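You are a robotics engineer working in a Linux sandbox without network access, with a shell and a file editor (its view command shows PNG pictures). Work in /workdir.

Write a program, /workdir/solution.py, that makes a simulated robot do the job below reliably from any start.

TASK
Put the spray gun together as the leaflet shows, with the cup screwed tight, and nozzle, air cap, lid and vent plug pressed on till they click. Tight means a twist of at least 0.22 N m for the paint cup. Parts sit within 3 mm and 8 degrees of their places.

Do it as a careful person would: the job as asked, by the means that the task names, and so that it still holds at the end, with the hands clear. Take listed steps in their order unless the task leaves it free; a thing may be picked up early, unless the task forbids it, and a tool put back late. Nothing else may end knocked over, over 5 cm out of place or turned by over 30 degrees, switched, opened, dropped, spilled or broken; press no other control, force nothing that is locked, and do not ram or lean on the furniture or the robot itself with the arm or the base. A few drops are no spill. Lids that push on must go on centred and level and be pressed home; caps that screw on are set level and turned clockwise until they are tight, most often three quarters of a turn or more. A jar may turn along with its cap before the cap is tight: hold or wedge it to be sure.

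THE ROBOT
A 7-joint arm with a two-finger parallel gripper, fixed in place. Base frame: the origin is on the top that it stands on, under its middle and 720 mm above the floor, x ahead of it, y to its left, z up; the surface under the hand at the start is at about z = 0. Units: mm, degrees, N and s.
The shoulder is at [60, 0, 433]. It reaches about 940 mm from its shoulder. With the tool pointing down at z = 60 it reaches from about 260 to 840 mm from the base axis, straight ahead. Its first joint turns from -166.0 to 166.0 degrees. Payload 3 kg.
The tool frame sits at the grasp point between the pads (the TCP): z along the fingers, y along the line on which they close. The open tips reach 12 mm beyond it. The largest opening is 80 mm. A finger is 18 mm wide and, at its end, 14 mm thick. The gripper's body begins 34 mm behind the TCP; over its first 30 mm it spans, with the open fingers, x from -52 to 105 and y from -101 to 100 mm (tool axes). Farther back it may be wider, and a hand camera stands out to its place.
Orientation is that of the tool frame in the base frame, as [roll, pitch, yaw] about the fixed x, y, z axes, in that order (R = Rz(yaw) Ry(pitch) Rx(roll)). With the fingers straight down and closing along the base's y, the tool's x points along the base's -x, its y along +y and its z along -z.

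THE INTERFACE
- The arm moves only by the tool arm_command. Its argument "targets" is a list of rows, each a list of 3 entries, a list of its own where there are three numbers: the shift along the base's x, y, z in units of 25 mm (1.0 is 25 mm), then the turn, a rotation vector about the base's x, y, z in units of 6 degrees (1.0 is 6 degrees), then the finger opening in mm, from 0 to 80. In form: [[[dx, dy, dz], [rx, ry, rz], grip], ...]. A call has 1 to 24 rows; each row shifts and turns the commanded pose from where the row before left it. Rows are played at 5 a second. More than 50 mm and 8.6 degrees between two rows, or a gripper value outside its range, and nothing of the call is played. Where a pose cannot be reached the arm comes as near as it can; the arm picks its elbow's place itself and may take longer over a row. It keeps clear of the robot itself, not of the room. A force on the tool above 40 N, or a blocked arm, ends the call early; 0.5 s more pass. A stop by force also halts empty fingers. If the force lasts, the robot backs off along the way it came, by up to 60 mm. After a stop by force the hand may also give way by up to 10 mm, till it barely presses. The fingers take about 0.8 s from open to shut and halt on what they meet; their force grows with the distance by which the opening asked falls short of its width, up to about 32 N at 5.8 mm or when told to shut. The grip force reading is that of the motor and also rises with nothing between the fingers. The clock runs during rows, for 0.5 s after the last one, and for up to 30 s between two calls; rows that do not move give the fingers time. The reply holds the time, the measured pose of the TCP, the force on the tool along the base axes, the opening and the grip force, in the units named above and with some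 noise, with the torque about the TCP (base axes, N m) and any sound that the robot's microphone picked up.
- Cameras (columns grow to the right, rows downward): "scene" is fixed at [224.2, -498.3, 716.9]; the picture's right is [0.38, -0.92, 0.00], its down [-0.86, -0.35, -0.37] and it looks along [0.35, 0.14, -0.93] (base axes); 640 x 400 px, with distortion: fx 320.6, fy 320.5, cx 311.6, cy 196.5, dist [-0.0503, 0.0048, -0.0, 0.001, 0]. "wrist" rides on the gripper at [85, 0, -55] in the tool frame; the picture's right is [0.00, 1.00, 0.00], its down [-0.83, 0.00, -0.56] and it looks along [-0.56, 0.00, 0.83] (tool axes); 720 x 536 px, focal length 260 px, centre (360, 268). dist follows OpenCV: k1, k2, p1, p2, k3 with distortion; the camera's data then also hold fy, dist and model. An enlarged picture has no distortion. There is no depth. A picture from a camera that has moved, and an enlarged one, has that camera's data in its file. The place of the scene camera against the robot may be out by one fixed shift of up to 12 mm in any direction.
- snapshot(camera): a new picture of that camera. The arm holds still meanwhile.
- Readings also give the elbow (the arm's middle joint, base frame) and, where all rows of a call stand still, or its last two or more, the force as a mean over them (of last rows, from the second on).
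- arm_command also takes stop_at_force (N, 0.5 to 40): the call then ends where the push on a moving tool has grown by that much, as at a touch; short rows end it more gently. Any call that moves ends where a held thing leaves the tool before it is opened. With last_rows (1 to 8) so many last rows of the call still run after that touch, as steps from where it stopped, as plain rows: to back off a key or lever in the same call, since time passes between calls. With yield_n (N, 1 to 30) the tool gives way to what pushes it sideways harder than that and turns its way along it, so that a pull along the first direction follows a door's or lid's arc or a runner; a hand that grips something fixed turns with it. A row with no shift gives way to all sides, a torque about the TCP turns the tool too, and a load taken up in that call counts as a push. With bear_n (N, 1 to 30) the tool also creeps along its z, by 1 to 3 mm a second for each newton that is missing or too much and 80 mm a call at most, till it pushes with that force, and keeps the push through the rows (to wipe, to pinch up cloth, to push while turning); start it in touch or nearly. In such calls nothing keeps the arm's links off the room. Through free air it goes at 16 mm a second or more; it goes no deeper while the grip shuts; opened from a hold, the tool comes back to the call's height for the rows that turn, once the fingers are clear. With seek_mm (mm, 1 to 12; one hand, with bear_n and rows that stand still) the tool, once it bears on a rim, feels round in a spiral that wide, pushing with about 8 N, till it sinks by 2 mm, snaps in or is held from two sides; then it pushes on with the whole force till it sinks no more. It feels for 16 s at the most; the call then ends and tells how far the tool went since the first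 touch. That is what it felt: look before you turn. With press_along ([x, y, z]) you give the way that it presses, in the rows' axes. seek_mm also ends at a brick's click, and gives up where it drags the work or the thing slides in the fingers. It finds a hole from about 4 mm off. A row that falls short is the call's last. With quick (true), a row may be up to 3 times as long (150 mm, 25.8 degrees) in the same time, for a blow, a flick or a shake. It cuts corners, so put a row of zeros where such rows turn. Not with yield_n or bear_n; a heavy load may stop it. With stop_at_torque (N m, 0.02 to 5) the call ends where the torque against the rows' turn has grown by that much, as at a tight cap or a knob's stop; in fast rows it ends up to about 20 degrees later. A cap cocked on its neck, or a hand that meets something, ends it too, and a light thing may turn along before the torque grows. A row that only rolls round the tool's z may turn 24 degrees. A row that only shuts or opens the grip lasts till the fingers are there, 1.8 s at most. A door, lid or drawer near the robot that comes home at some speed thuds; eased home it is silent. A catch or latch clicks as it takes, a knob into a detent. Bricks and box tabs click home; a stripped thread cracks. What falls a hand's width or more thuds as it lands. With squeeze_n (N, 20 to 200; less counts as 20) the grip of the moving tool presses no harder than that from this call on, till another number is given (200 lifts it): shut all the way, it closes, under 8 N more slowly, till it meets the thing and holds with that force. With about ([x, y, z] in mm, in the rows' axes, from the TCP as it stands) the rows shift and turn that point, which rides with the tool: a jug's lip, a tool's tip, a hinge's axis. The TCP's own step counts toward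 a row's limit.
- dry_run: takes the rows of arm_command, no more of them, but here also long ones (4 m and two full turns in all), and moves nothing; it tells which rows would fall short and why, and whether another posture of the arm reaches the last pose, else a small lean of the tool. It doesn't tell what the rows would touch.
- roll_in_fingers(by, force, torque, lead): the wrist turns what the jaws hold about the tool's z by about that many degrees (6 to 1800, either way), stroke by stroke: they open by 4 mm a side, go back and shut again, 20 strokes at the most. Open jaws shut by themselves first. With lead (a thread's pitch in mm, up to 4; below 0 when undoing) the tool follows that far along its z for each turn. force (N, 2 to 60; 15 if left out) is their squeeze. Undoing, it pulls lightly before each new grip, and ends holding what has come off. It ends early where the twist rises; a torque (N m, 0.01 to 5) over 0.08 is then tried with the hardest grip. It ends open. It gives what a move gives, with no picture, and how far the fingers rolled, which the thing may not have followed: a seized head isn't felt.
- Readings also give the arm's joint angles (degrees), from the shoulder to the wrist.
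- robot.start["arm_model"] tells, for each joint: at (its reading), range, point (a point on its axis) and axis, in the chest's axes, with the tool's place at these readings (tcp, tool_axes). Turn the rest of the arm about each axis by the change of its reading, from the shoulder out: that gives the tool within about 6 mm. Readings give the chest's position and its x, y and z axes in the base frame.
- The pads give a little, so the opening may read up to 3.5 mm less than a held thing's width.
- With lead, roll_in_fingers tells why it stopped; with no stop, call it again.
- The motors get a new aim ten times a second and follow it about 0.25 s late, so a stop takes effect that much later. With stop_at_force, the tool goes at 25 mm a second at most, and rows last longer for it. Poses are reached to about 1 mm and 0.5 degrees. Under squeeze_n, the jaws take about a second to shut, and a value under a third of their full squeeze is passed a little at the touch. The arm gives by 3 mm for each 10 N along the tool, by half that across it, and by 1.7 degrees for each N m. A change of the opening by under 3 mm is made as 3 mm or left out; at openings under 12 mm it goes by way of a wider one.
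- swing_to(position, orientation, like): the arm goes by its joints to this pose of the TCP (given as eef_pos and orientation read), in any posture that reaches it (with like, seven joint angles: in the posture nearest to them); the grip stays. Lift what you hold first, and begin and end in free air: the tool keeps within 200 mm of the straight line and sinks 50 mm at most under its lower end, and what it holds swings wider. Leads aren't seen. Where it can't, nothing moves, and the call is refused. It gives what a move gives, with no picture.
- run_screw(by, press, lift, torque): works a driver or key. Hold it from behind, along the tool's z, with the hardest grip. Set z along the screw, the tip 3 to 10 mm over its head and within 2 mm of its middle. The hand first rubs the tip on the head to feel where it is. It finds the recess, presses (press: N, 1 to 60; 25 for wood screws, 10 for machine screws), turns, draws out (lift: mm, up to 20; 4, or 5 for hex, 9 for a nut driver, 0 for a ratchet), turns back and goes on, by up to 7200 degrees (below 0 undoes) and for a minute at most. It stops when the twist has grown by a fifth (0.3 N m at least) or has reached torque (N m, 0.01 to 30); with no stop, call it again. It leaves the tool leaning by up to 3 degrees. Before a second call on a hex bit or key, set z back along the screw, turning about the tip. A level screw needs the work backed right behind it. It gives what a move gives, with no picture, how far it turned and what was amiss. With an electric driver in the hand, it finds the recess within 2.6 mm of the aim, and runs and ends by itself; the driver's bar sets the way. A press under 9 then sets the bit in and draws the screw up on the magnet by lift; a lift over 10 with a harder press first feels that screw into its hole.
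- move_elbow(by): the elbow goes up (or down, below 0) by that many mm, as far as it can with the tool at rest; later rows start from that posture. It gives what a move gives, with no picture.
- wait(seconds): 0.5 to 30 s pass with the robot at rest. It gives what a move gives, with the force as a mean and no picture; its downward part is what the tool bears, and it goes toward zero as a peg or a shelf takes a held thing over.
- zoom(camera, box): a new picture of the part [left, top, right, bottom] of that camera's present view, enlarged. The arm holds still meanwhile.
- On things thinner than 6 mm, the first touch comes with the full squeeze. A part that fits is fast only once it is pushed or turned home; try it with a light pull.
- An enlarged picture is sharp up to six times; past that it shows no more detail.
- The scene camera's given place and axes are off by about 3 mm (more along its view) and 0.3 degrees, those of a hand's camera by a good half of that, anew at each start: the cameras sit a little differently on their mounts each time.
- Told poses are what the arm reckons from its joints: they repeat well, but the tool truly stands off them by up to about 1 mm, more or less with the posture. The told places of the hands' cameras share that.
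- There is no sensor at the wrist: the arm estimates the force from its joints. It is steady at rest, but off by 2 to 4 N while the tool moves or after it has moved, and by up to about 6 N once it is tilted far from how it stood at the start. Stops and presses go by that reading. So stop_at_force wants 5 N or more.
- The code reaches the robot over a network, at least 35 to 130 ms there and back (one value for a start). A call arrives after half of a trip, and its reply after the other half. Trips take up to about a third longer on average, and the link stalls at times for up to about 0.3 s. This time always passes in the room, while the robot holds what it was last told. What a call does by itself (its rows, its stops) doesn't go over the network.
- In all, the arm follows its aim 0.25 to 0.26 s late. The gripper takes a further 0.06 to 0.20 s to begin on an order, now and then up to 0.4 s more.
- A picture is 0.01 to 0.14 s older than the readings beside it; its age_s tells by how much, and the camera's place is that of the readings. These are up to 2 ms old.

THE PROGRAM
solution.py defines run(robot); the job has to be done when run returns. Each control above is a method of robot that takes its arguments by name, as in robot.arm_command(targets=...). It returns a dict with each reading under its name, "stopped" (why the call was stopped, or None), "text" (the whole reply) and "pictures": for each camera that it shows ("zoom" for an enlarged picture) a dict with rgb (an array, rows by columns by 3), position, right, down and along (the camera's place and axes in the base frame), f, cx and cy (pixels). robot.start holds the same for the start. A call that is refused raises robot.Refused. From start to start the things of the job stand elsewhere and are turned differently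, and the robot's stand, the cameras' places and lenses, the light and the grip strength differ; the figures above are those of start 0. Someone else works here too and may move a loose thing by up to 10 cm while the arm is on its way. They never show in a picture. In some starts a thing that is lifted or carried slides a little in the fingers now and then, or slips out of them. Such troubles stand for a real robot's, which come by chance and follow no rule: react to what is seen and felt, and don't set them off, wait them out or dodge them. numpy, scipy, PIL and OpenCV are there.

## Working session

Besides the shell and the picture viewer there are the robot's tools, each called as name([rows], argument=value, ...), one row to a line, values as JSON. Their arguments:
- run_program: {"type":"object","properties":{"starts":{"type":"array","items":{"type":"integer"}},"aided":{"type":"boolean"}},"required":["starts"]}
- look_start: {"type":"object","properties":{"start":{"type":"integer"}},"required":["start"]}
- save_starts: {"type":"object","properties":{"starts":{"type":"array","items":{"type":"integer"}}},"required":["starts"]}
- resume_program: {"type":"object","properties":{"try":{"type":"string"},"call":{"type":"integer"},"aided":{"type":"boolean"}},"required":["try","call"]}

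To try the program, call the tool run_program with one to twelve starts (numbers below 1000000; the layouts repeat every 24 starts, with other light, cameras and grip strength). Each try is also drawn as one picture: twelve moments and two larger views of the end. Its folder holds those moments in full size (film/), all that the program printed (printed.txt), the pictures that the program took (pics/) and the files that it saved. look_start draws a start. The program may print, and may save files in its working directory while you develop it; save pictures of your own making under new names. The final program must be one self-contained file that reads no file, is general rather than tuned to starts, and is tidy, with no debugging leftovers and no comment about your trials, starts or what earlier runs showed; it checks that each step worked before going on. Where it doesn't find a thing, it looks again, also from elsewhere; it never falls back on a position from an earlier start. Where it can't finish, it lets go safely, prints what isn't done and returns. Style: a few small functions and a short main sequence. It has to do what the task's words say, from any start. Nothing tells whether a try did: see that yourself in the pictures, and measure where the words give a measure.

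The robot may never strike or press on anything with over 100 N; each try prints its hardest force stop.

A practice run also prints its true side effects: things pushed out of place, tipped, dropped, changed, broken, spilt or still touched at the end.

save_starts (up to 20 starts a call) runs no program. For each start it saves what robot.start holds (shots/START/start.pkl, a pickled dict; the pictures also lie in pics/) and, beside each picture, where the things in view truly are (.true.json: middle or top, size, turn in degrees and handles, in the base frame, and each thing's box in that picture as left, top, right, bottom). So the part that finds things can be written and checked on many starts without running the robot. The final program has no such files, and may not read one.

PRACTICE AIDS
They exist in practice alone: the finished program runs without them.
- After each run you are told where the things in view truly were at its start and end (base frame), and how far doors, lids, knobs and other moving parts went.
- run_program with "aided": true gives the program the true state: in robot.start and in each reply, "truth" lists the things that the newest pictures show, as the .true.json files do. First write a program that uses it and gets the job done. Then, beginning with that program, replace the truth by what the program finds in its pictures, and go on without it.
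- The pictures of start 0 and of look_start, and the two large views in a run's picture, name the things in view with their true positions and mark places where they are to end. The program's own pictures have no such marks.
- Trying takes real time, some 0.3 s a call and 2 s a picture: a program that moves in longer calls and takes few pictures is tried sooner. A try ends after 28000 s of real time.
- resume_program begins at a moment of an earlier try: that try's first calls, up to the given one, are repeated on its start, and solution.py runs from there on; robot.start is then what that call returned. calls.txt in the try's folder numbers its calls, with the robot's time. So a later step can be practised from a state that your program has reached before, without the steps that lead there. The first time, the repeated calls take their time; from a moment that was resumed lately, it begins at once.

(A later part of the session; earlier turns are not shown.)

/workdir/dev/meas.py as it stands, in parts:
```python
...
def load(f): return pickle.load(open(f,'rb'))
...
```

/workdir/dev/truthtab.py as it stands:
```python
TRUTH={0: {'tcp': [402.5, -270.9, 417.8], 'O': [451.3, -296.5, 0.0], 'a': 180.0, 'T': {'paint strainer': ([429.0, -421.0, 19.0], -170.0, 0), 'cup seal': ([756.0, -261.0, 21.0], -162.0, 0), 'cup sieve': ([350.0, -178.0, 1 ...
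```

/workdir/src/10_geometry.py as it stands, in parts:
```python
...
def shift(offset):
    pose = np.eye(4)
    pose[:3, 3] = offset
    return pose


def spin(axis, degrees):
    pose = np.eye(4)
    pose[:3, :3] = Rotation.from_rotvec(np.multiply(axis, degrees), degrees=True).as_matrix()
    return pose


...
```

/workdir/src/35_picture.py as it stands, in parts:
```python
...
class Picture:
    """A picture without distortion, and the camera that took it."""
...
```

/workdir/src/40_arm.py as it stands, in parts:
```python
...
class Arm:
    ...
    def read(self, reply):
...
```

run_program(starts=[25,26,27,28,29,30,31,32,33,34,36], aided=true)

```text
start 25: the program ran to its end; ended at 104 s after 84 calls; force stops 0; side effects: none; picture: runs/010_start25/film.png
truly, at the start (base frame, mm): paint strainer middle [824.0, 363.0, 19.0], turned -153.0 degrees; cup seal middle [644.0, 372.0, 21.0], turned -135.0 degrees; cup sieve middle [465.0, 238.0, 16.0], turned -56.0 degrees; fluid nozzle middle [293.0, -29.0, 28.0], turned -45.0 degrees; air cap middle [239.0, -83.0, 35.0], turned 45.0 degrees; paint cup middle [389.0, 292.0, 24.0], turned 17.0 degrees; cup lid middle [348.0, 100.0, 18.0], turned 110.0 degrees; vent plug middle [614.0, 190.0, 8.0], turned 159.0 degrees
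truly, at the end (base frame, mm): paint strainer middle [824.0, 363.0, 19.0], turned -153.0 degrees; cup seal middle [644.0, 372.0, 21.0], turned -135.0 degrees; cup sieve middle [465.0, 238.0, 16.0], turned -56.0 degrees; fluid nozzle middle [293.0, -29.0, 28.0], turned -45.0 degrees; air cap middle [239.0, -83.0, 35.0], turned 45.0 degrees; paint cup middle [389.0, 292.0, 24.0], turned 17.0 degrees; cup lid middle [348.0, 100.0, 18.0], turned 110.0 degrees; vent plug middle [614.0, 190.0, 8.0], turned 159.0 degrees; spray gun leaflet middle [601.0, -112.0, 133.0], turned -141.0 degrees
layout 1

start 26: the program ran to its end; ended at 98 s after 83 calls; force stops 0; side effects: none; picture: runs/010_start26/film.png
truly, at the start (base frame, mm): paint strainer middle [623.0, 392.0, 19.0], turned 113.0 degrees; cup seal middle [681.0, 337.0, 29.0], turned -135.0 degrees; cup sieve middle [414.0, 68.0, 16.0], turned -171.0 degrees; fluid nozzle middle [364.0, -29.0, 28.0], turned -45.0 degrees; air cap middle [310.0, -83.0, 35.0], turned 45.0 degrees; paint cup middle [595.0, 267.0, 24.0], turned -24.0 degrees; cup lid middle [437.0, -163.0, 18.0], turned -120.0 degrees; vent plug middle [418.0, 178.0, 8.0], turned 150.0 degrees
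truly, at the end (base frame, mm): paint strainer middle [623.0, 392.0, 19.0], turned 113.0 degrees; cup seal middle [681.0, 337.0, 29.0], turned -135.0 degrees; cup sieve middle [414.0, 68.0, 16.0], turned -171.0 degrees; paint cup middle [595.0, 267.0, 24.0], turned -24.0 degrees; cup lid middle [437.0, -163.0, 18.0], turned -120.0 degrees; vent plug middle [418.0, 178.0, 8.0], turned 150.0 degrees
layout 2

start 27: the program ran to its end; ended at 95 s after 82 calls; force stops 0; side effects: none; picture: runs/010_start27/film.png
truly, at the start (base frame, mm): paint strainer middle [405.0, 463.0, 19.0], turned -1.0 degrees; cup seal middle [228.0, 262.0, 21.0], turned -2.0 degrees; cup sieve middle [641.0, 137.0, 16.0], turned 41.0 degrees; fluid nozzle middle [663.0, 277.0, 28.0], turned 90.0 degrees; air cap middle [740.0, 278.0, 35.0], turned 180.0 degrees; paint cup middle [368.0, 138.0, 24.0], turned -164.0 degrees; cup lid middle [493.0, 409.0, 18.0], turned -134.0 degrees; vent plug middle [212.0, 414.0, 8.0], turned -109.0 degrees; spray gun leaflet middle [359.0, 620.0, 133.0], turned 0.0 degrees
truly, at the end (base frame, mm): paint strainer middle [405.0, 463.0, 19.0], turned -1.0 degrees; cup seal middle [228.0, 262.0, 21.0], turned -2.0 degrees; fluid nozzle middle [663.0, 277.0, 28.0], turned 90.0 degrees; air cap middle [740.0, 278.0, 35.0], turned 180.0 degrees; cup lid middle [493.0, 409.0, 18.0], turned -134.0 degrees; vent plug middle [212.0, 414.0, 8.0], turned -109.0 degrees; spray gun leaflet middle [359.0, 620.0, 133.0], turned 0.0 degrees
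layout 3

start 28: the program ran to its end; ended at 88 s after 83 calls; force stops 0; side effects: none; picture: runs/010_start28/film.png
truly, at the start (base frame, mm): paint strainer middle [873.0, -251.0, 19.0], turned -112.0 degrees; cup seal middle [777.0, -171.0, 21.0], turned 176.0 degrees; cup sieve middle [325.0, -265.0, 16.0], turned 149.0 degrees; fluid nozzle middle [337.0, -177.0, 28.0], turned -90.0 degrees; air cap middle [261.0, -178.0, 35.0], turned 0.0 degrees; paint cup middle [865.0, 58.0, 24.0], turned -95.0 degrees; cup lid middle [573.0, -68.0, 18.0], turned -37.0 degrees; vent plug middle [580.0, -264.0, 8.0], turned 64.0 degrees
truly, at the end (base frame, mm): cup sieve middle [325.0, -265.0, 16.0], turned 149.0 degrees; fluid nozzle middle [337.0, -177.0, 28.0], turned -90.0 degrees; air cap middle [261.0, -178.0, 35.0], turned 0.0 degrees; paint cup middle [865.0, 58.0, 24.0], turned -95.0 degrees; cup lid middle [573.0, -68.0, 18.0], turned -37.0 degrees; vent plug middle [580.0, -264.0, 8.0], turned 64.0 degrees; spray gun leaflet middle [550.0, -489.0, 133.0], turned 177.0 degrees
layout 4

start 29: the program ran to its end; ended at 101 s after 89 calls; force stops 0; side effects: none; picture: runs/010_start29/film.png
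truly, at the start (base frame, mm): paint strainer middle [362.0, 204.0, 19.0], turned 109.0 degrees; cup seal middle [299.0, 45.0, 29.0], turned -45.0 degrees; cup sieve middle [438.0, -160.0, 16.0], turned -112.0 degrees; fluid nozzle middle [665.0, -273.0, 28.0], turned 45.0 degrees; air cap middle [720.0, -326.0, 35.0], turned 135.0 degrees; paint cup middle [460.0, 147.0, 24.0], turned -150.0 degrees; cup lid middle [644.0, -110.0, 18.0], turned 179.0 degrees; vent plug middle [500.0, 53.0, 8.0], turned -30.0 degrees
truly, at the end (base frame, mm): paint strainer middle [362.0, 204.0, 19.0], turned 109.0 degrees; cup seal middle [299.0, 45.0, 29.0], turned -45.0 degrees; cup sieve middle [438.0, -160.0, 16.0], turned -112.0 degrees; fluid nozzle middle [665.0, -273.0, 28.0], turned 45.0 degrees; air cap middle [720.0, -326.0, 35.0], turned 135.0 degrees; paint cup middle [460.0, 147.0, 24.0], turned -150.0 degrees; cup lid middle [644.0, -110.0, 18.0], turned 179.0 degrees; vent plug middle [500.0, 53.0, 8.0], turned -30.0 degrees; spray gun leaflet middle [772.0, 76.0, 133.0], turned -49.0 degrees
layout 5

start 30: the program ran to its end; ended at 86 s after 78 calls; force stops 0; side effects: none; picture: runs/010_start30/film.png
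truly, at the start (base frame, mm): paint strainer middle [575.0, 101.0, 19.0], turned -13.0 degrees; cup seal middle [345.0, 115.0, 21.0], turned 50.0 degrees; cup sieve middle [517.0, 486.0, 16.0], turned 105.0 degrees; fluid nozzle middle [626.0, 453.0, 28.0], turned 135.0 degrees; air cap middle [680.0, 508.0, 35.0], turned -135.0 degrees; paint cup middle [383.0, 434.0, 24.0], turned -14.0 degrees; cup lid middle [620.0, 612.0, 18.0], turned -145.0 degrees; vent plug middle [342.0, 190.0, 8.0], turned 61.0 degrees
truly, at the end (base frame, mm): paint strainer middle [575.0, 101.0, 19.0], turned -13.0 degrees; cup seal middle [345.0, 115.0, 21.0], turned 50.0 degrees; cup sieve middle [517.0, 486.0, 16.0], turned 105.0 degrees; fluid nozzle middle [626.0, 453.0, 28.0], turned 135.0 degrees; air cap middle [680.0, 508.0, 35.0], turned -135.0 degrees; paint cup middle [383.0, 434.0, 24.0], turned -14.0 degrees; cup lid middle [620.0, 612.0, 18.0], turned -145.0 degrees; vent plug middle [342.0, 190.0, 8.0], turned 61.0 degrees; spray gun leaflet middle [188.0, 478.0, 133.0], turned 46.0 degrees
layout 6

start 31: the program ran to its end; ended at 96 s after 80 calls; force stops 0; side effects: none; picture: runs/010_start31/film.png
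truly, at the start (base frame, mm): paint strainer middle [406.0, 561.0, 19.0], turned 10.0 degrees; cup seal middle [243.0, 798.0, 25.0], turned -95.0 degrees; cup sieve middle [163.0, 563.0, 16.0], turned -102.0 degrees; fluid nozzle middle [278.0, 337.0, 28.0], turned 0.0 degrees; air cap middle [278.0, 260.0, 35.0], turned 90.0 degrees; paint cup middle [205.0, 452.0, 24.0], turned -161.0 degrees; cup lid middle [363.0, 151.0, 18.0], turned 158.0 degrees; vent plug middle [343.0, 708.0, 8.0], turned 172.0 degrees; spray gun leaflet middle [585.0, 497.0, 133.0], turned -98.0 degrees
truly, at the end (base frame, mm): paint strainer middle [406.0, 561.0, 19.0], turned 10.0 degrees; cup seal middle [243.0, 798.0, 25.0], turned -95.0 degrees; cup sieve middle [163.0, 563.0, 16.0], turned -102.0 degrees; fluid nozzle middle [278.0, 337.0, 28.0], turned 0.0 degrees; air cap middle [278.0, 260.0, 35.0], turned 90.0 degrees; paint cup middle [205.0, 452.0, 24.0], turned -161.0 degrees; cup lid middle [363.0, 151.0, 18.0], turned 158.0 degrees; vent plug middle [343.0, 708.0, 8.0], turned 172.0 degrees; spray gun leaflet middle [585.0, 497.0, 133.0], turned -98.0 degrees
layout 7

start 32: the program ran to its end; ended at 92 s after 81 calls; force stops 0; side effects: none; picture: runs/010_start32/film.png
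truly, at the start (base frame, mm): paint strainer middle [-1.0, 602.0, 19.0], turned -168.0 degrees; cup seal middle [-45.0, 299.0, 29.0], turned 45.0 degrees; cup sieve middle [221.0, 481.0, 16.0], turned 163.0 degrees; fluid nozzle middle [273.0, 665.0, 28.0], turned 135.0 degrees; air cap middle [326.0, 719.0, 35.0], turned -135.0 degrees; paint cup middle [-96.0, 489.0, 24.0], turned 79.0 degrees; cup lid middle [316.0, 530.0, 18.0], turned -73.0 degrees; vent plug middle [-166.0, 370.0, 8.0], turned -151.0 degrees
truly, at the end (base frame, mm): paint strainer middle [-1.0, 602.0, 19.0], turned -168.0 degrees; cup seal middle [-45.0, 299.0, 29.0], turned 45.0 degrees; cup sieve middle [221.0, 481.0, 16.0], turned 163.0 degrees; fluid nozzle middle [273.0, 665.0, 28.0], turned 135.0 degrees; air cap middle [326.0, 719.0, 35.0], turned -135.0 degrees; paint cup middle [-96.0, 489.0, 24.0], turned 79.0 degrees; cup lid middle [316.0, 530.0, 18.0], turned -73.0 degrees; vent plug middle [-166.0, 370.0, 8.0], turned -151.0 degrees; spray gun leaflet middle [-104.0, 737.0, 133.0], turned 42.0 degrees
layout 8

start 33: the program ran to its end; ended at 104 s after 88 calls; force stops 0; side effects: none; picture: runs/010_start33/film.png
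truly, at the start (base frame, mm): paint strainer middle [372.0, 462.0, 19.0], turned -107.0 degrees; cup seal middle [242.0, 775.0, 21.0], turned -80.0 degrees; cup sieve middle [296.0, 421.0, 16.0], turned -98.0 degrees; fluid nozzle middle [277.0, 337.0, 28.0], turned 0.0 degrees; air cap middle [278.0, 260.0, 35.0], turned 90.0 degrees; paint cup middle [409.0, 591.0, 24.0], turned 75.0 degrees; cup lid middle [133.0, 542.0, 18.0], turned 105.0 degrees; vent plug middle [283.0, 713.0, 8.0], turned -146.0 degrees
truly, at the end (base frame, mm): paint strainer middle [372.0, 462.0, 19.0], turned -107.0 degrees; cup seal middle [242.0, 775.0, 21.0], turned -80.0 degrees; cup sieve middle [296.0, 421.0, 16.0], turned -98.0 degrees; fluid nozzle middle [277.0, 337.0, 28.0], turned 0.0 degrees; air cap middle [278.0, 260.0, 35.0], turned 90.0 degrees; paint cup middle [409.0, 591.0, 24.0], turned 75.0 degrees; cup lid middle [133.0, 542.0, 18.0], turned 105.0 degrees; vent plug middle [283.0, 713.0, 8.0], turned -146.0 degrees; spray gun leaflet middle [575.0, 586.0, 133.0], turned -95.0 degrees
layout 9

start 34: the program ran to its end; ended at 96 s after 85 calls; force stops 0; side effects: none; picture: runs/010_start34/film.png
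truly, at the start (base frame, mm): paint strainer middle [444.0, -173.0, 19.0], turned -111.0 degrees; cup seal middle [759.0, -253.0, 21.0], turned -158.0 degrees; cup sieve middle [127.0, -485.0, 16.0], turned 135.0 degrees; fluid nozzle middle [237.0, -277.0, 28.0], turned -90.0 degrees; air cap middle [161.0, -278.0, 35.0], turned 0.0 degrees; paint cup middle [592.0, -180.0, 24.0], turned 111.0 degrees; cup lid middle [85.0, -349.0, 18.0], turned -15.0 degrees; vent plug middle [529.0, -372.0, 8.0], turned 29.0 degrees; spray gun leaflet middle [491.0, -528.0, 133.0], turned 175.0 degrees
truly, at the end (base frame, mm): paint strainer middle [444.0, -173.0, 19.0], turned -111.0 degrees; cup sieve middle [127.0, -485.0, 16.0], turned 135.0 degrees; fluid nozzle middle [237.0, -277.0, 28.0], turned -90.0 degrees; air cap middle [161.0, -278.0, 35.0], turned 0.0 degrees; paint cup middle [592.0, -180.0, 24.0], turned 111.0 degrees; cup lid middle [85.0, -349.0, 18.0], turned -15.0 degrees; vent plug middle [529.0, -372.0, 8.0], turned 29.0 degrees; spray gun leaflet middle [491.0, -528.0, 133.0], turned 175.0 degrees
layout 10

start 36: the program ran to its end; ended at 88 s after 79 calls; force stops 0; side effects: none; picture: runs/010_start36/film.png
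truly, at the start (base frame, mm): paint strainer middle [709.0, 519.0, 19.0], turned -112.0 degrees; cup seal middle [652.0, 375.0, 21.0], turned -125.0 degrees; cup sieve middle [273.0, 204.0, 16.0], turned 164.0 degrees; fluid nozzle middle [364.0, 42.0, 28.0], turned -45.0 degrees; air cap middle [310.0, -12.0, 35.0], turned 45.0 degrees; paint cup middle [591.0, 106.0, 24.0], turned 57.0 degrees; cup lid middle [337.0, 271.0, 18.0], turned 56.0 degrees; vent plug middle [767.0, 305.0, 8.0], turned 70.0 degrees; spray gun leaflet middle [807.0, 73.0, 133.0], turned -136.0 degrees
truly, at the end (base frame, mm): paint strainer middle [709.0, 519.0, 19.0], turned -112.0 degrees; cup seal middle [652.0, 375.0, 21.0], turned -125.0 degrees; cup sieve middle [273.0, 204.0, 16.0], turned 164.0 degrees; fluid nozzle middle [364.0, 42.0, 28.0], turned -45.0 degrees; air cap middle [310.0, -12.0, 35.0], turned 45.0 degrees; paint cup middle [591.0, 106.0, 24.0], turned 57.0 degrees; cup lid middle [337.0, 271.0, 18.0], turned 56.0 degrees; vent plug middle [767.0, 305.0, 8.0], turned 70.0 degrees; spray gun leaflet middle [807.0, 73.0, 133.0], turned -136.0 degrees
layout 12
```

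run_program(starts=[37,38,39,40,41,42,43,44,45,46,47], aided=true)

```text
start 37: the program ran to its end; ended at 84 s after 78 calls; force stops 0; side effects: none; picture: runs/011_start37/film.png
truly, at the start (base frame, mm): paint strainer middle [342.0, -109.0, 19.0], turned -67.0 degrees; cup seal middle [309.0, 87.0, 29.0], turned 45.0 degrees; cup sieve middle [490.0, 411.0, 16.0], turned 178.0 degrees; fluid nozzle middle [626.0, 453.0, 28.0], turned 135.0 degrees; air cap middle [680.0, 507.0, 35.0], turned -135.0 degrees; paint cup middle [488.0, 162.0, 24.0], turned -24.0 degrees; cup lid middle [742.0, 343.0, 18.0], turned 52.0 degrees; vent plug middle [353.0, 350.0, 8.0], turned 9.0 degrees; spray gun leaflet middle [217.0, 483.0, 133.0], turned 38.0 degrees
truly, at the end (base frame, mm): paint strainer middle [342.0, -109.0, 19.0], turned -67.0 degrees; cup sieve middle [490.0, 411.0, 16.0], turned 178.0 degrees; fluid nozzle middle [626.0, 453.0, 28.0], turned 135.0 degrees; air cap middle [680.0, 507.0, 35.0], turned -135.0 degrees; paint cup middle [488.0, 162.0, 24.0], turned -24.0 degrees; cup lid middle [742.0, 343.0, 18.0], turned 52.0 degrees; vent plug middle [353.0, 350.0, 8.0], turned 9.0 degrees; spray gun leaflet middle [217.0, 483.0, 133.0], turned 38.0 degrees
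layout 13

start 38: the program ran to its end; ended at 93 s after 79 calls; force stops 0; side effects: none; picture: runs/011_start38/film.png
truly, at the start (base frame, mm): paint strainer middle [486.0, 323.0, 19.0], turned -111.0 degrees; cup seal middle [182.0, 74.0, 21.0], turned 47.0 degrees; cup sieve middle [438.0, 171.0, 16.0], turned 49.0 degrees; fluid nozzle middle [555.0, 453.0, 28.0], turned 135.0 degrees; air cap middle [609.0, 508.0, 35.0], turned -135.0 degrees; paint cup middle [212.0, 288.0, 24.0], turned 98.0 degrees; cup lid middle [433.0, 524.0, 18.0], turned -128.0 degrees; vent plug middle [368.0, 214.0, 8.0], turned -122.0 degrees; spray gun leaflet middle [131.0, 494.0, 133.0], turned 49.0 degrees
truly, at the end (base frame, mm): paint strainer middle [486.0, 323.0, 19.0], turned -111.0 degrees; cup seal middle [182.0, 74.0, 21.0], turned 47.0 degrees; cup sieve middle [438.0, 171.0, 16.0], turned 49.0 degrees; paint cup middle [212.0, 288.0, 24.0], turned 98.0 degrees; vent plug middle [368.0, 214.0, 8.0], turned -122.0 degrees; spray gun leaflet middle [131.0, 494.0, 133.0], turned 49.0 degrees
layout 14

start 39: the program ran to its end; ended at 86 s after 83 calls; force stops 0; side effects: none; picture: runs/011_start39/film.png
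truly, at the start (base frame, mm): paint strainer middle [387.0, 149.0, 24.0], turned -13.0 degrees; cup seal middle [191.0, 97.0, 21.0], turned -8.0 degrees; cup sieve middle [576.0, 13.0, 16.0], turned -10.0 degrees; fluid nozzle middle [713.0, 127.0, 28.0], turned 90.0 degrees; air cap middle [790.0, 128.0, 35.0], turned -180.0 degrees; paint cup middle [487.0, 274.0, 24.0], turned -178.0 degrees; cup lid middle [590.0, 265.0, 18.0], turned 15.0 degrees; vent plug middle [493.0, 65.0, 8.0], turned -74.0 degrees
truly, at the end (base frame, mm): paint strainer middle [387.0, 149.0, 24.0], turned -13.0 degrees; cup seal middle [191.0, 97.0, 21.0], turned -8.0 degrees; cup sieve middle [576.0, 13.0, 16.0], turned -10.0 degrees; fluid nozzle middle [713.0, 127.0, 28.0], turned 90.0 degrees; air cap middle [790.0, 128.0, 35.0], turned -180.0 degrees; paint cup middle [487.0, 274.0, 24.0], turned -178.0 degrees; cup lid middle [590.0, 265.0, 18.0], turned 15.0 degrees; vent plug middle [493.0, 65.0, 8.0], turned -74.0 degrees; spray gun leaflet middle [426.0, 443.0, 133.0], turned -6.0 degrees
layout 15

start 40: the program ran to its end; ended at 101 s after 82 calls; force stops 0; side effects: none; picture: runs/011_start40/film.png
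truly, at the start (base frame, mm): paint strainer middle [643.0, 47.0, 19.0], turned -34.0 degrees; cup seal middle [716.0, 373.0, 29.0], turned -135.0 degrees; cup sieve middle [282.0, 70.0, 16.0], turned 136.0 degrees; fluid nozzle middle [399.0, 7.0, 28.0], turned -45.0 degrees; air cap middle [345.0, -48.0, 35.0], turned 45.0 degrees; paint cup middle [805.0, 260.0, 24.0], turned 96.0 degrees; cup lid middle [521.0, 54.0, 18.0], turned -17.0 degrees; vent plug middle [539.0, 219.0, 8.0], turned 0.0 degrees
truly, at the end (base frame, mm): paint strainer middle [643.0, 47.0, 19.0], turned -34.0 degrees; cup seal middle [716.0, 373.0, 29.0], turned -135.0 degrees; cup sieve middle [282.0, 70.0, 16.0], turned 136.0 degrees; fluid nozzle middle [399.0, 7.0, 28.0], turned -45.0 degrees; air cap middle [345.0, -48.0, 35.0], turned 45.0 degrees; paint cup middle [805.0, 260.0, 24.0], turned 96.0 degrees; cup lid middle [521.0, 54.0, 18.0], turned -17.0 degrees; vent plug middle [539.0, 219.0, 8.0], turned 0.0 degrees; spray gun leaflet middle [787.0, -38.0, 133.0], turned -138.0 degrees
layout 16

start 41: the program ran to its end; ended at 101 s after 82 calls; force stops 0; side effects: none; picture: runs/011_start41/film.png
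truly, at the start (base frame, mm): paint strainer middle [210.0, -390.0, 24.0], turned -62.0 degrees; cup seal middle [-3.0, -273.0, 21.0], turned -26.0 degrees; cup sieve middle [288.0, -575.0, 16.0], turned 165.0 degrees; fluid nozzle middle [382.0, -626.0, 28.0], turned 45.0 degrees; air cap middle [437.0, -680.0, 35.0], turned 135.0 degrees; paint cup middle [27.0, -472.0, 24.0], turned -55.0 degrees; cup lid middle [380.0, -493.0, 18.0], turned -31.0 degrees; vent plug middle [78.0, -179.0, 8.0], turned 159.0 degrees
truly, at the end (base frame, mm): paint strainer middle [210.0, -390.0, 24.0], turned -62.0 degrees; cup seal middle [-3.0, -273.0, 21.0], turned -26.0 degrees; cup sieve middle [288.0, -575.0, 16.0], turned 165.0 degrees; fluid nozzle middle [382.0, -626.0, 28.0], turned 45.0 degrees; air cap middle [437.0, -680.0, 35.0], turned 135.0 degrees; paint cup middle [27.0, -472.0, 24.0], turned -55.0 degrees; cup lid middle [380.0, -493.0, 18.0], turned -31.0 degrees; vent plug middle [78.0, -179.0, 8.0], turned 159.0 degrees; spray gun leaflet middle [508.0, -377.0, 133.0], turned -51.0 degrees
layout 17

start 42: the program ran to its end; ended at 106 s after 86 calls; force stops 0; side effects: none; picture: runs/011_start42/film.png
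truly, at the start (base frame, mm): paint strainer middle [600.0, 216.0, 19.0], turned -156.0 degrees; cup seal middle [752.0, 474.0, 21.0], turned -126.0 degrees; cup sieve middle [416.0, -54.0, 16.0], turned -115.0 degrees; fluid nozzle middle [364.0, 113.0, 28.0], turned -45.0 degrees; air cap middle [310.0, 58.0, 35.0], turned 45.0 degrees; paint cup middle [467.0, 270.0, 24.0], turned -138.0 degrees; cup lid middle [345.0, 292.0, 18.0], turned -46.0 degrees; vent plug middle [693.0, 297.0, 8.0], turned -59.0 degrees; spray gun leaflet middle [760.0, 114.0, 133.0], turned -127.0 degrees
truly, at the end (base frame, mm): paint strainer middle [600.0, 216.0, 19.0], turned -156.0 degrees; cup seal middle [752.0, 474.0, 21.0], turned -126.0 degrees; cup sieve middle [416.0, -54.0, 16.0], turned -115.0 degrees; fluid nozzle middle [364.0, 113.0, 28.0], turned -45.0 degrees; air cap middle [310.0, 58.0, 35.0], turned 45.0 degrees; paint cup middle [467.0, 270.0, 24.0], turned -138.0 degrees; cup lid middle [345.0, 292.0, 18.0], turned -46.0 degrees; vent plug middle [693.0, 297.0, 8.0], turned -59.0 degrees; spray gun leaflet middle [760.0, 114.0, 133.0], turned -127.0 degrees
layout 18

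start 43: the program ran to its end; ended at 95 s after 86 calls; force stops 0; side effects: none; picture: runs/011_start43/film.png
truly, at the start (base frame, mm): paint strainer middle [394.0, 242.0, 24.0], turned -92.0 degrees; cup seal middle [230.0, 193.0, 29.0], turned 0.0 degrees; cup sieve middle [722.0, 161.0, 16.0], turned 4.0 degrees; fluid nozzle middle [713.0, 227.0, 28.0], turned 90.0 degrees; air cap middle [790.0, 228.0, 35.0], turned 180.0 degrees; paint cup middle [371.0, 372.0, 24.0], turned 118.0 degrees; cup lid middle [619.0, 174.0, 18.0], turned 30.0 degrees; vent plug middle [159.0, 155.0, 8.0], turned -61.0 degrees
truly, at the end (base frame, mm): paint strainer middle [394.0, 242.0, 24.0], turned -92.0 degrees; cup seal middle [230.0, 193.0, 29.0], turned 0.0 degrees; cup sieve middle [722.0, 161.0, 16.0], turned 4.0 degrees; fluid nozzle middle [713.0, 227.0, 28.0], turned 90.0 degrees; air cap middle [790.0, 228.0, 35.0], turned 180.0 degrees; paint cup middle [371.0, 372.0, 24.0], turned 118.0 degrees; cup lid middle [619.0, 174.0, 18.0], turned 30.0 degrees; vent plug middle [159.0, 155.0, 8.0], turned -61.0 degrees
layout 19

start 44: the program ran to its end; ended at 95 s after 81 calls; force stops 0; side effects: none; picture: runs/011_start44/film.png
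truly, at the start (base frame, mm): paint strainer middle [496.0, 234.0, 19.0], turned -9.0 degrees; cup seal middle [191.0, 105.0, 21.0], turned 32.0 degrees; cup sieve middle [886.0, 69.0, 16.0], turned -175.0 degrees; fluid nozzle middle [713.0, 127.0, 28.0], turned 90.0 degrees; air cap middle [790.0, 128.0, 35.0], turned 180.0 degrees; paint cup middle [374.0, 17.0, 24.0], turned -82.0 degrees; cup lid middle [514.0, 20.0, 18.0], turned 146.0 degrees; vent plug middle [321.0, 179.0, 8.0], turned -118.0 degrees
truly, at the end (base frame, mm): paint strainer middle [496.0, 234.0, 19.0], turned -9.0 degrees; cup seal middle [191.0, 105.0, 21.0], turned 32.0 degrees; cup sieve middle [886.0, 69.0, 16.0], turned -175.0 degrees; fluid nozzle middle [713.0, 127.0, 28.0], turned 90.0 degrees; air cap middle [790.0, 128.0, 35.0], turned 180.0 degrees; paint cup middle [374.0, 17.0, 24.0], turned -82.0 degrees; cup lid middle [514.0, 20.0, 18.0], turned 146.0 degrees; vent plug middle [321.0, 179.0, 8.0], turned -118.0 degrees; spray gun leaflet middle [536.0, 451.0, 133.0], turned 0.0 degrees
layout 20

start 45: the program ran to its end; ended at 92 s after 81 calls; force stops 0; side effects: none; picture: runs/011_start45/film.png
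truly, at the start (base frame, mm): paint strainer middle [456.0, 349.0, 19.0], turned 17.0 degrees; cup seal middle [35.0, 241.0, 21.0], turned -2.0 degrees; cup sieve middle [467.0, 111.0, 16.0], turned 45.0 degrees; fluid nozzle middle [563.0, 277.0, 28.0], turned 90.0 degrees; air cap middle [640.0, 278.0, 35.0], turned 180.0 degrees; paint cup middle [295.0, 204.0, 24.0], turned -6.0 degrees; cup lid middle [739.0, 373.0, 18.0], turned -23.0 degrees; vent plug middle [-14.0, 319.0, 8.0], turned -151.0 degrees; spray gun leaflet middle [343.0, 568.0, 133.0], turned -11.0 degrees
truly, at the end (base frame, mm): paint strainer middle [456.0, 349.0, 19.0], turned 17.0 degrees; cup seal middle [35.0, 241.0, 21.0], turned -2.0 degrees; cup sieve middle [467.0, 111.0, 16.0], turned 45.0 degrees; fluid nozzle middle [563.0, 277.0, 28.0], turned 90.0 degrees; air cap middle [640.0, 278.0, 35.0], turned 180.0 degrees; paint cup middle [295.0, 204.0, 24.0], turned -6.0 degrees; vent plug middle [-14.0, 319.0, 8.0], turned -151.0 degrees; spray gun leaflet middle [343.0, 568.0, 133.0], turned -11.0 degrees
layout 21

start 46: the program ran to its end; ended at 95 s after 82 calls; force stops 0; side effects: none; picture: runs/011_start46/film.png
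truly, at the start (base frame, mm): paint strainer middle [528.0, 167.0, 19.0], turned 82.0 degrees; cup seal middle [784.0, 429.0, 21.0], turned -142.0 degrees; cup sieve middle [533.0, -85.0, 16.0], turned 144.0 degrees; fluid nozzle middle [434.0, 42.0, 28.0], turned -45.0 degrees; air cap middle [381.0, -12.0, 35.0], turned 45.0 degrees; paint cup middle [641.0, 73.0, 24.0], turned -133.0 degrees; cup lid middle [389.0, 157.0, 18.0], turned 132.0 degrees; vent plug middle [714.0, 448.0, 8.0], turned 16.0 degrees
truly, at the end (base frame, mm): paint strainer middle [528.0, 167.0, 19.0], turned 82.0 degrees; cup seal middle [784.0, 429.0, 21.0], turned -142.0 degrees; cup sieve middle [533.0, -85.0, 16.0], turned 144.0 degrees; fluid nozzle middle [434.0, 42.0, 28.0], turned -45.0 degrees; air cap middle [381.0, -12.0, 35.0], turned 45.0 degrees; paint cup middle [641.0, 73.0, 24.0], turned -133.0 degrees; cup lid middle [389.0, 157.0, 18.0], turned 132.0 degrees; vent plug middle [714.0, 448.0, 8.0], turned 16.0 degrees
layout 22

start 47: the program ran to its end; ended at 96 s after 85 calls; force stops 0; side effects: none; picture: runs/011_start47/film.png
truly, at the start (base frame, mm): paint strainer middle [383.0, 169.0, 19.0], turned -105.0 degrees; cup seal middle [230.0, 193.0, 29.0], turned 0.0 degrees; cup sieve middle [418.0, 341.0, 16.0], turned -43.0 degrees; fluid nozzle middle [713.0, 227.0, 28.0], turned 90.0 degrees; air cap middle [790.0, 228.0, 35.0], turned 180.0 degrees; paint cup middle [505.0, 101.0, 24.0], turned 26.0 degrees; cup lid middle [607.0, 373.0, 18.0], turned 103.0 degrees; vent plug middle [333.0, 378.0, 8.0], turned 22.0 degrees
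truly, at the end (base frame, mm): paint strainer middle [383.0, 169.0, 19.0], turned -105.0 degrees; cup seal middle [230.0, 193.0, 29.0], turned 0.0 degrees; cup sieve middle [418.0, 341.0, 16.0], turned -43.0 degrees; fluid nozzle middle [713.0, 227.0, 28.0], turned 90.0 degrees; air cap middle [790.0, 228.0, 35.0], turned 180.0 degrees; paint cup middle [505.0, 101.0, 24.0], turned 26.0 degrees; cup lid middle [607.0, 373.0, 18.0], turned 103.0 degrees; vent plug middle [333.0, 378.0, 8.0], turned 22.0 degrees; spray gun leaflet middle [458.0, 545.0, 133.0], turned -5.0 degrees
layout 23
```

```bash
cd /workdir; mkdir -p data; python3 - <<'E'
import glob,re,os
for d in glob.glob('/workdir/runs/0[01][901]_start*'):
    m=re.match(r'.*/(\d+)_start(\d+)',d)
    if int(m[1]) in (9,10,11): os.symlink(d,f'/workdir/data/{int(m[2])%24}')
E
cat > dev/lib.py <<'E'
import glob,pickle,os,sys,time
for _f in sorted(glob.glob('/workdir/src/*.py'))+['/workdir/dev/truthtab.py']:
    exec(compile(open(_f).read(),_f,'exec'))
np.set_printoptions(precision=2,suppress=True,linewidth=200)
def loadpic(f):
    d=pickle.load(open(f,'rb')); p=Picture.__new__(Picture); p.__dict__.update(d)
    if p.rgb.ndim<3: p.rgb=cv2.imdecode(p.rgb,1)
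    return p
def pic(i,name): return loadpic(f'/workdir/data/{i}/{name}.pkl')
def gun_true(i): return shift(TRUTH[i]['O'])@spin(Z,TRUTH[i]['a'])
FULL={'nozzle':'fluid nozzle','cap':'air cap','strainer':'paint strainer','seal':'cup seal','cup':'paint cup','sieve':'cup sieve','lid':'cup lid','plug':'vent plug'}
def sheet(ims,cols,w,out='/workdir/tmp/a.png',labels=None):
    h=int(w*536/720); L=[]
    for k,im in enumerate(ims):
        if im.ndim==2: im=np.dstack([im]*3)
        c=cv2.resize(np.ascontiguousarray(im[:,:,::-1]),(w,h),interpolation=cv2.INTER_AREA)
        cv2.putText(c,str(labels[k] if labels else k),(3,13),0,0.45,(0,0,0),3); cv2.putText(c,str(labels[k] if labels else k),(3,13),0,0.45,(0,255,255),1); L.append(c)
    while len(L)%cols: L.append(L[0]*0)
    cv2.imwrite(out,np.vstack([np.hstack(L[i:i+cols]) for i in range(0,len(L),cols)]))
E
cat > tmp/t.py <<'E'
exec(open('/workdir/dev/lib.py').read())
sheet([pic(i,'survey00').rgb for i in range(24)],6,320)
sheet([pic(i,'fing1').rgb[150:480] for i in range(24)],8,230,'/workdir/tmp/b.png')
E
python3 tmp/t.py
```

```text
(no output)
```

View /workdir/tmp/a.png

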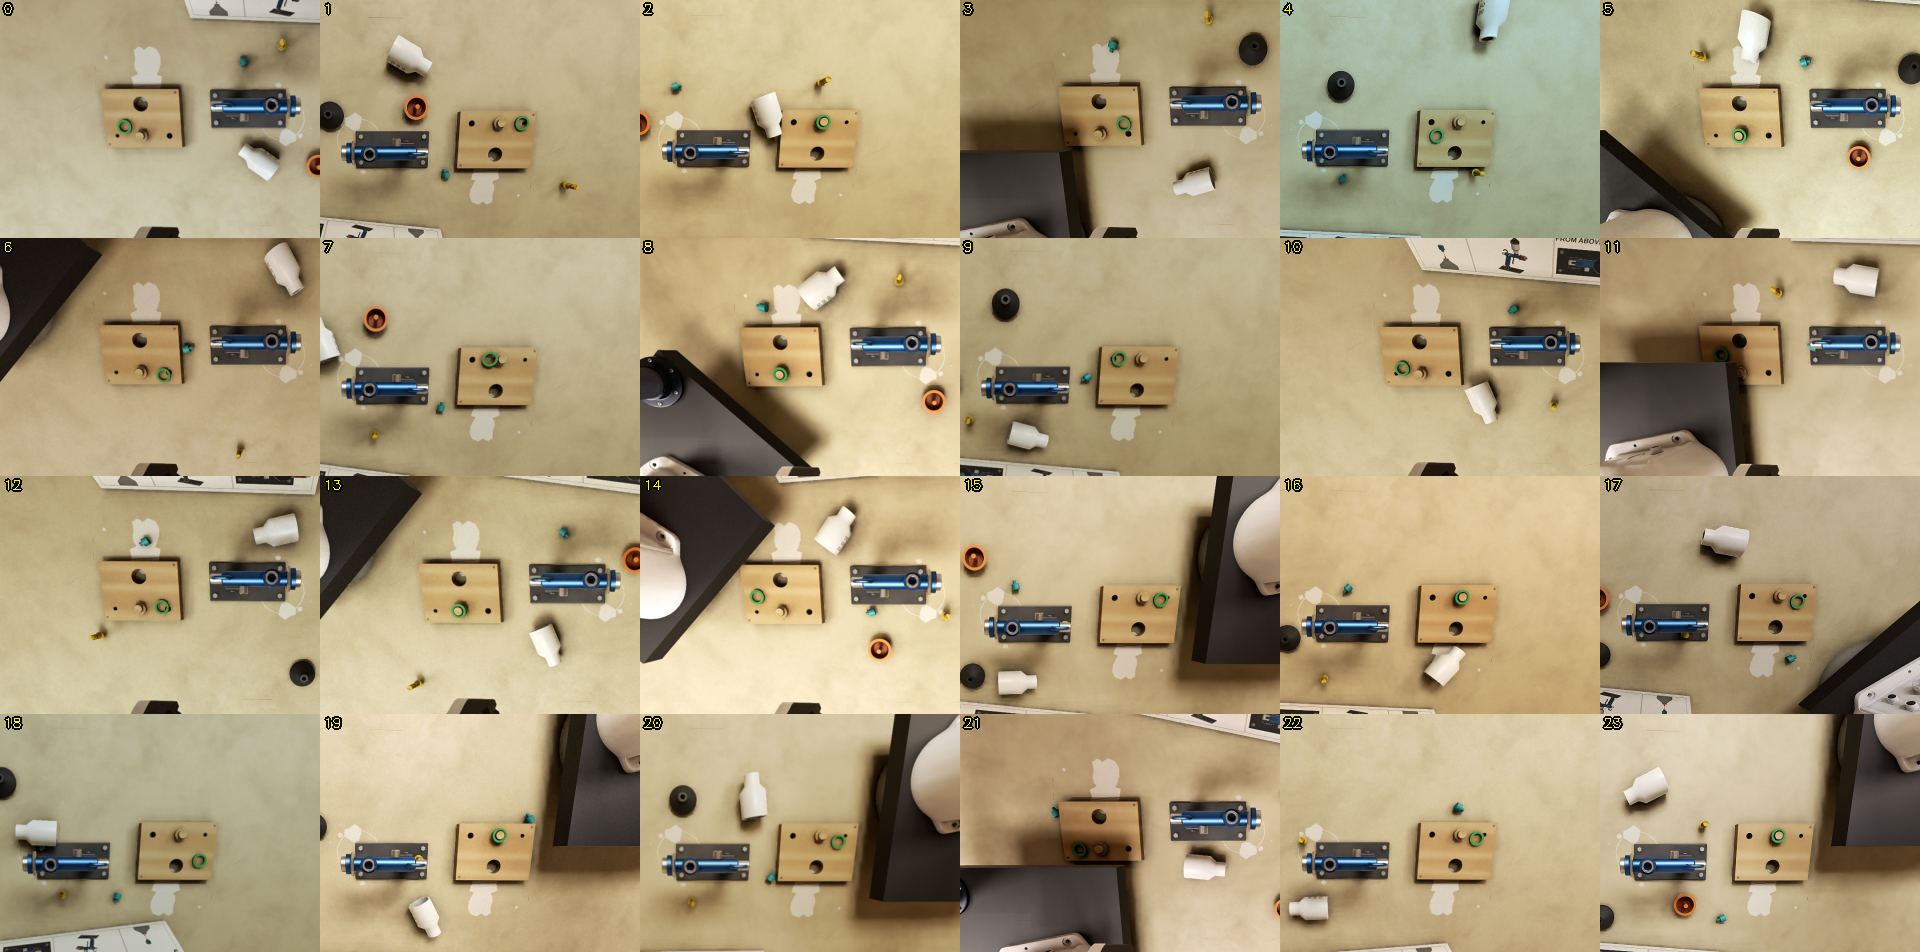

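```bash
cd /workdir; ls; ls src dev; wc -l src/*.py
```

```text
data
dev
pics
runs
shots
solution.py
src
start0
tmp
dev:
base.py
build.sh
collect.py
kin.py
leaflet.png
lib.py
meas.py
mos.py
sheet.py
tile.py
truthtab.py

src:
10_geometry.py
20_kinematics.py
30_room.py
35_picture.py
40_arm.py
   83 src/10_geometry.py
  119 src/20_kinematics.py
  143 src/30_room.py
   33 src/35_picture.py
  124 src/40_arm.py
  502 total
```

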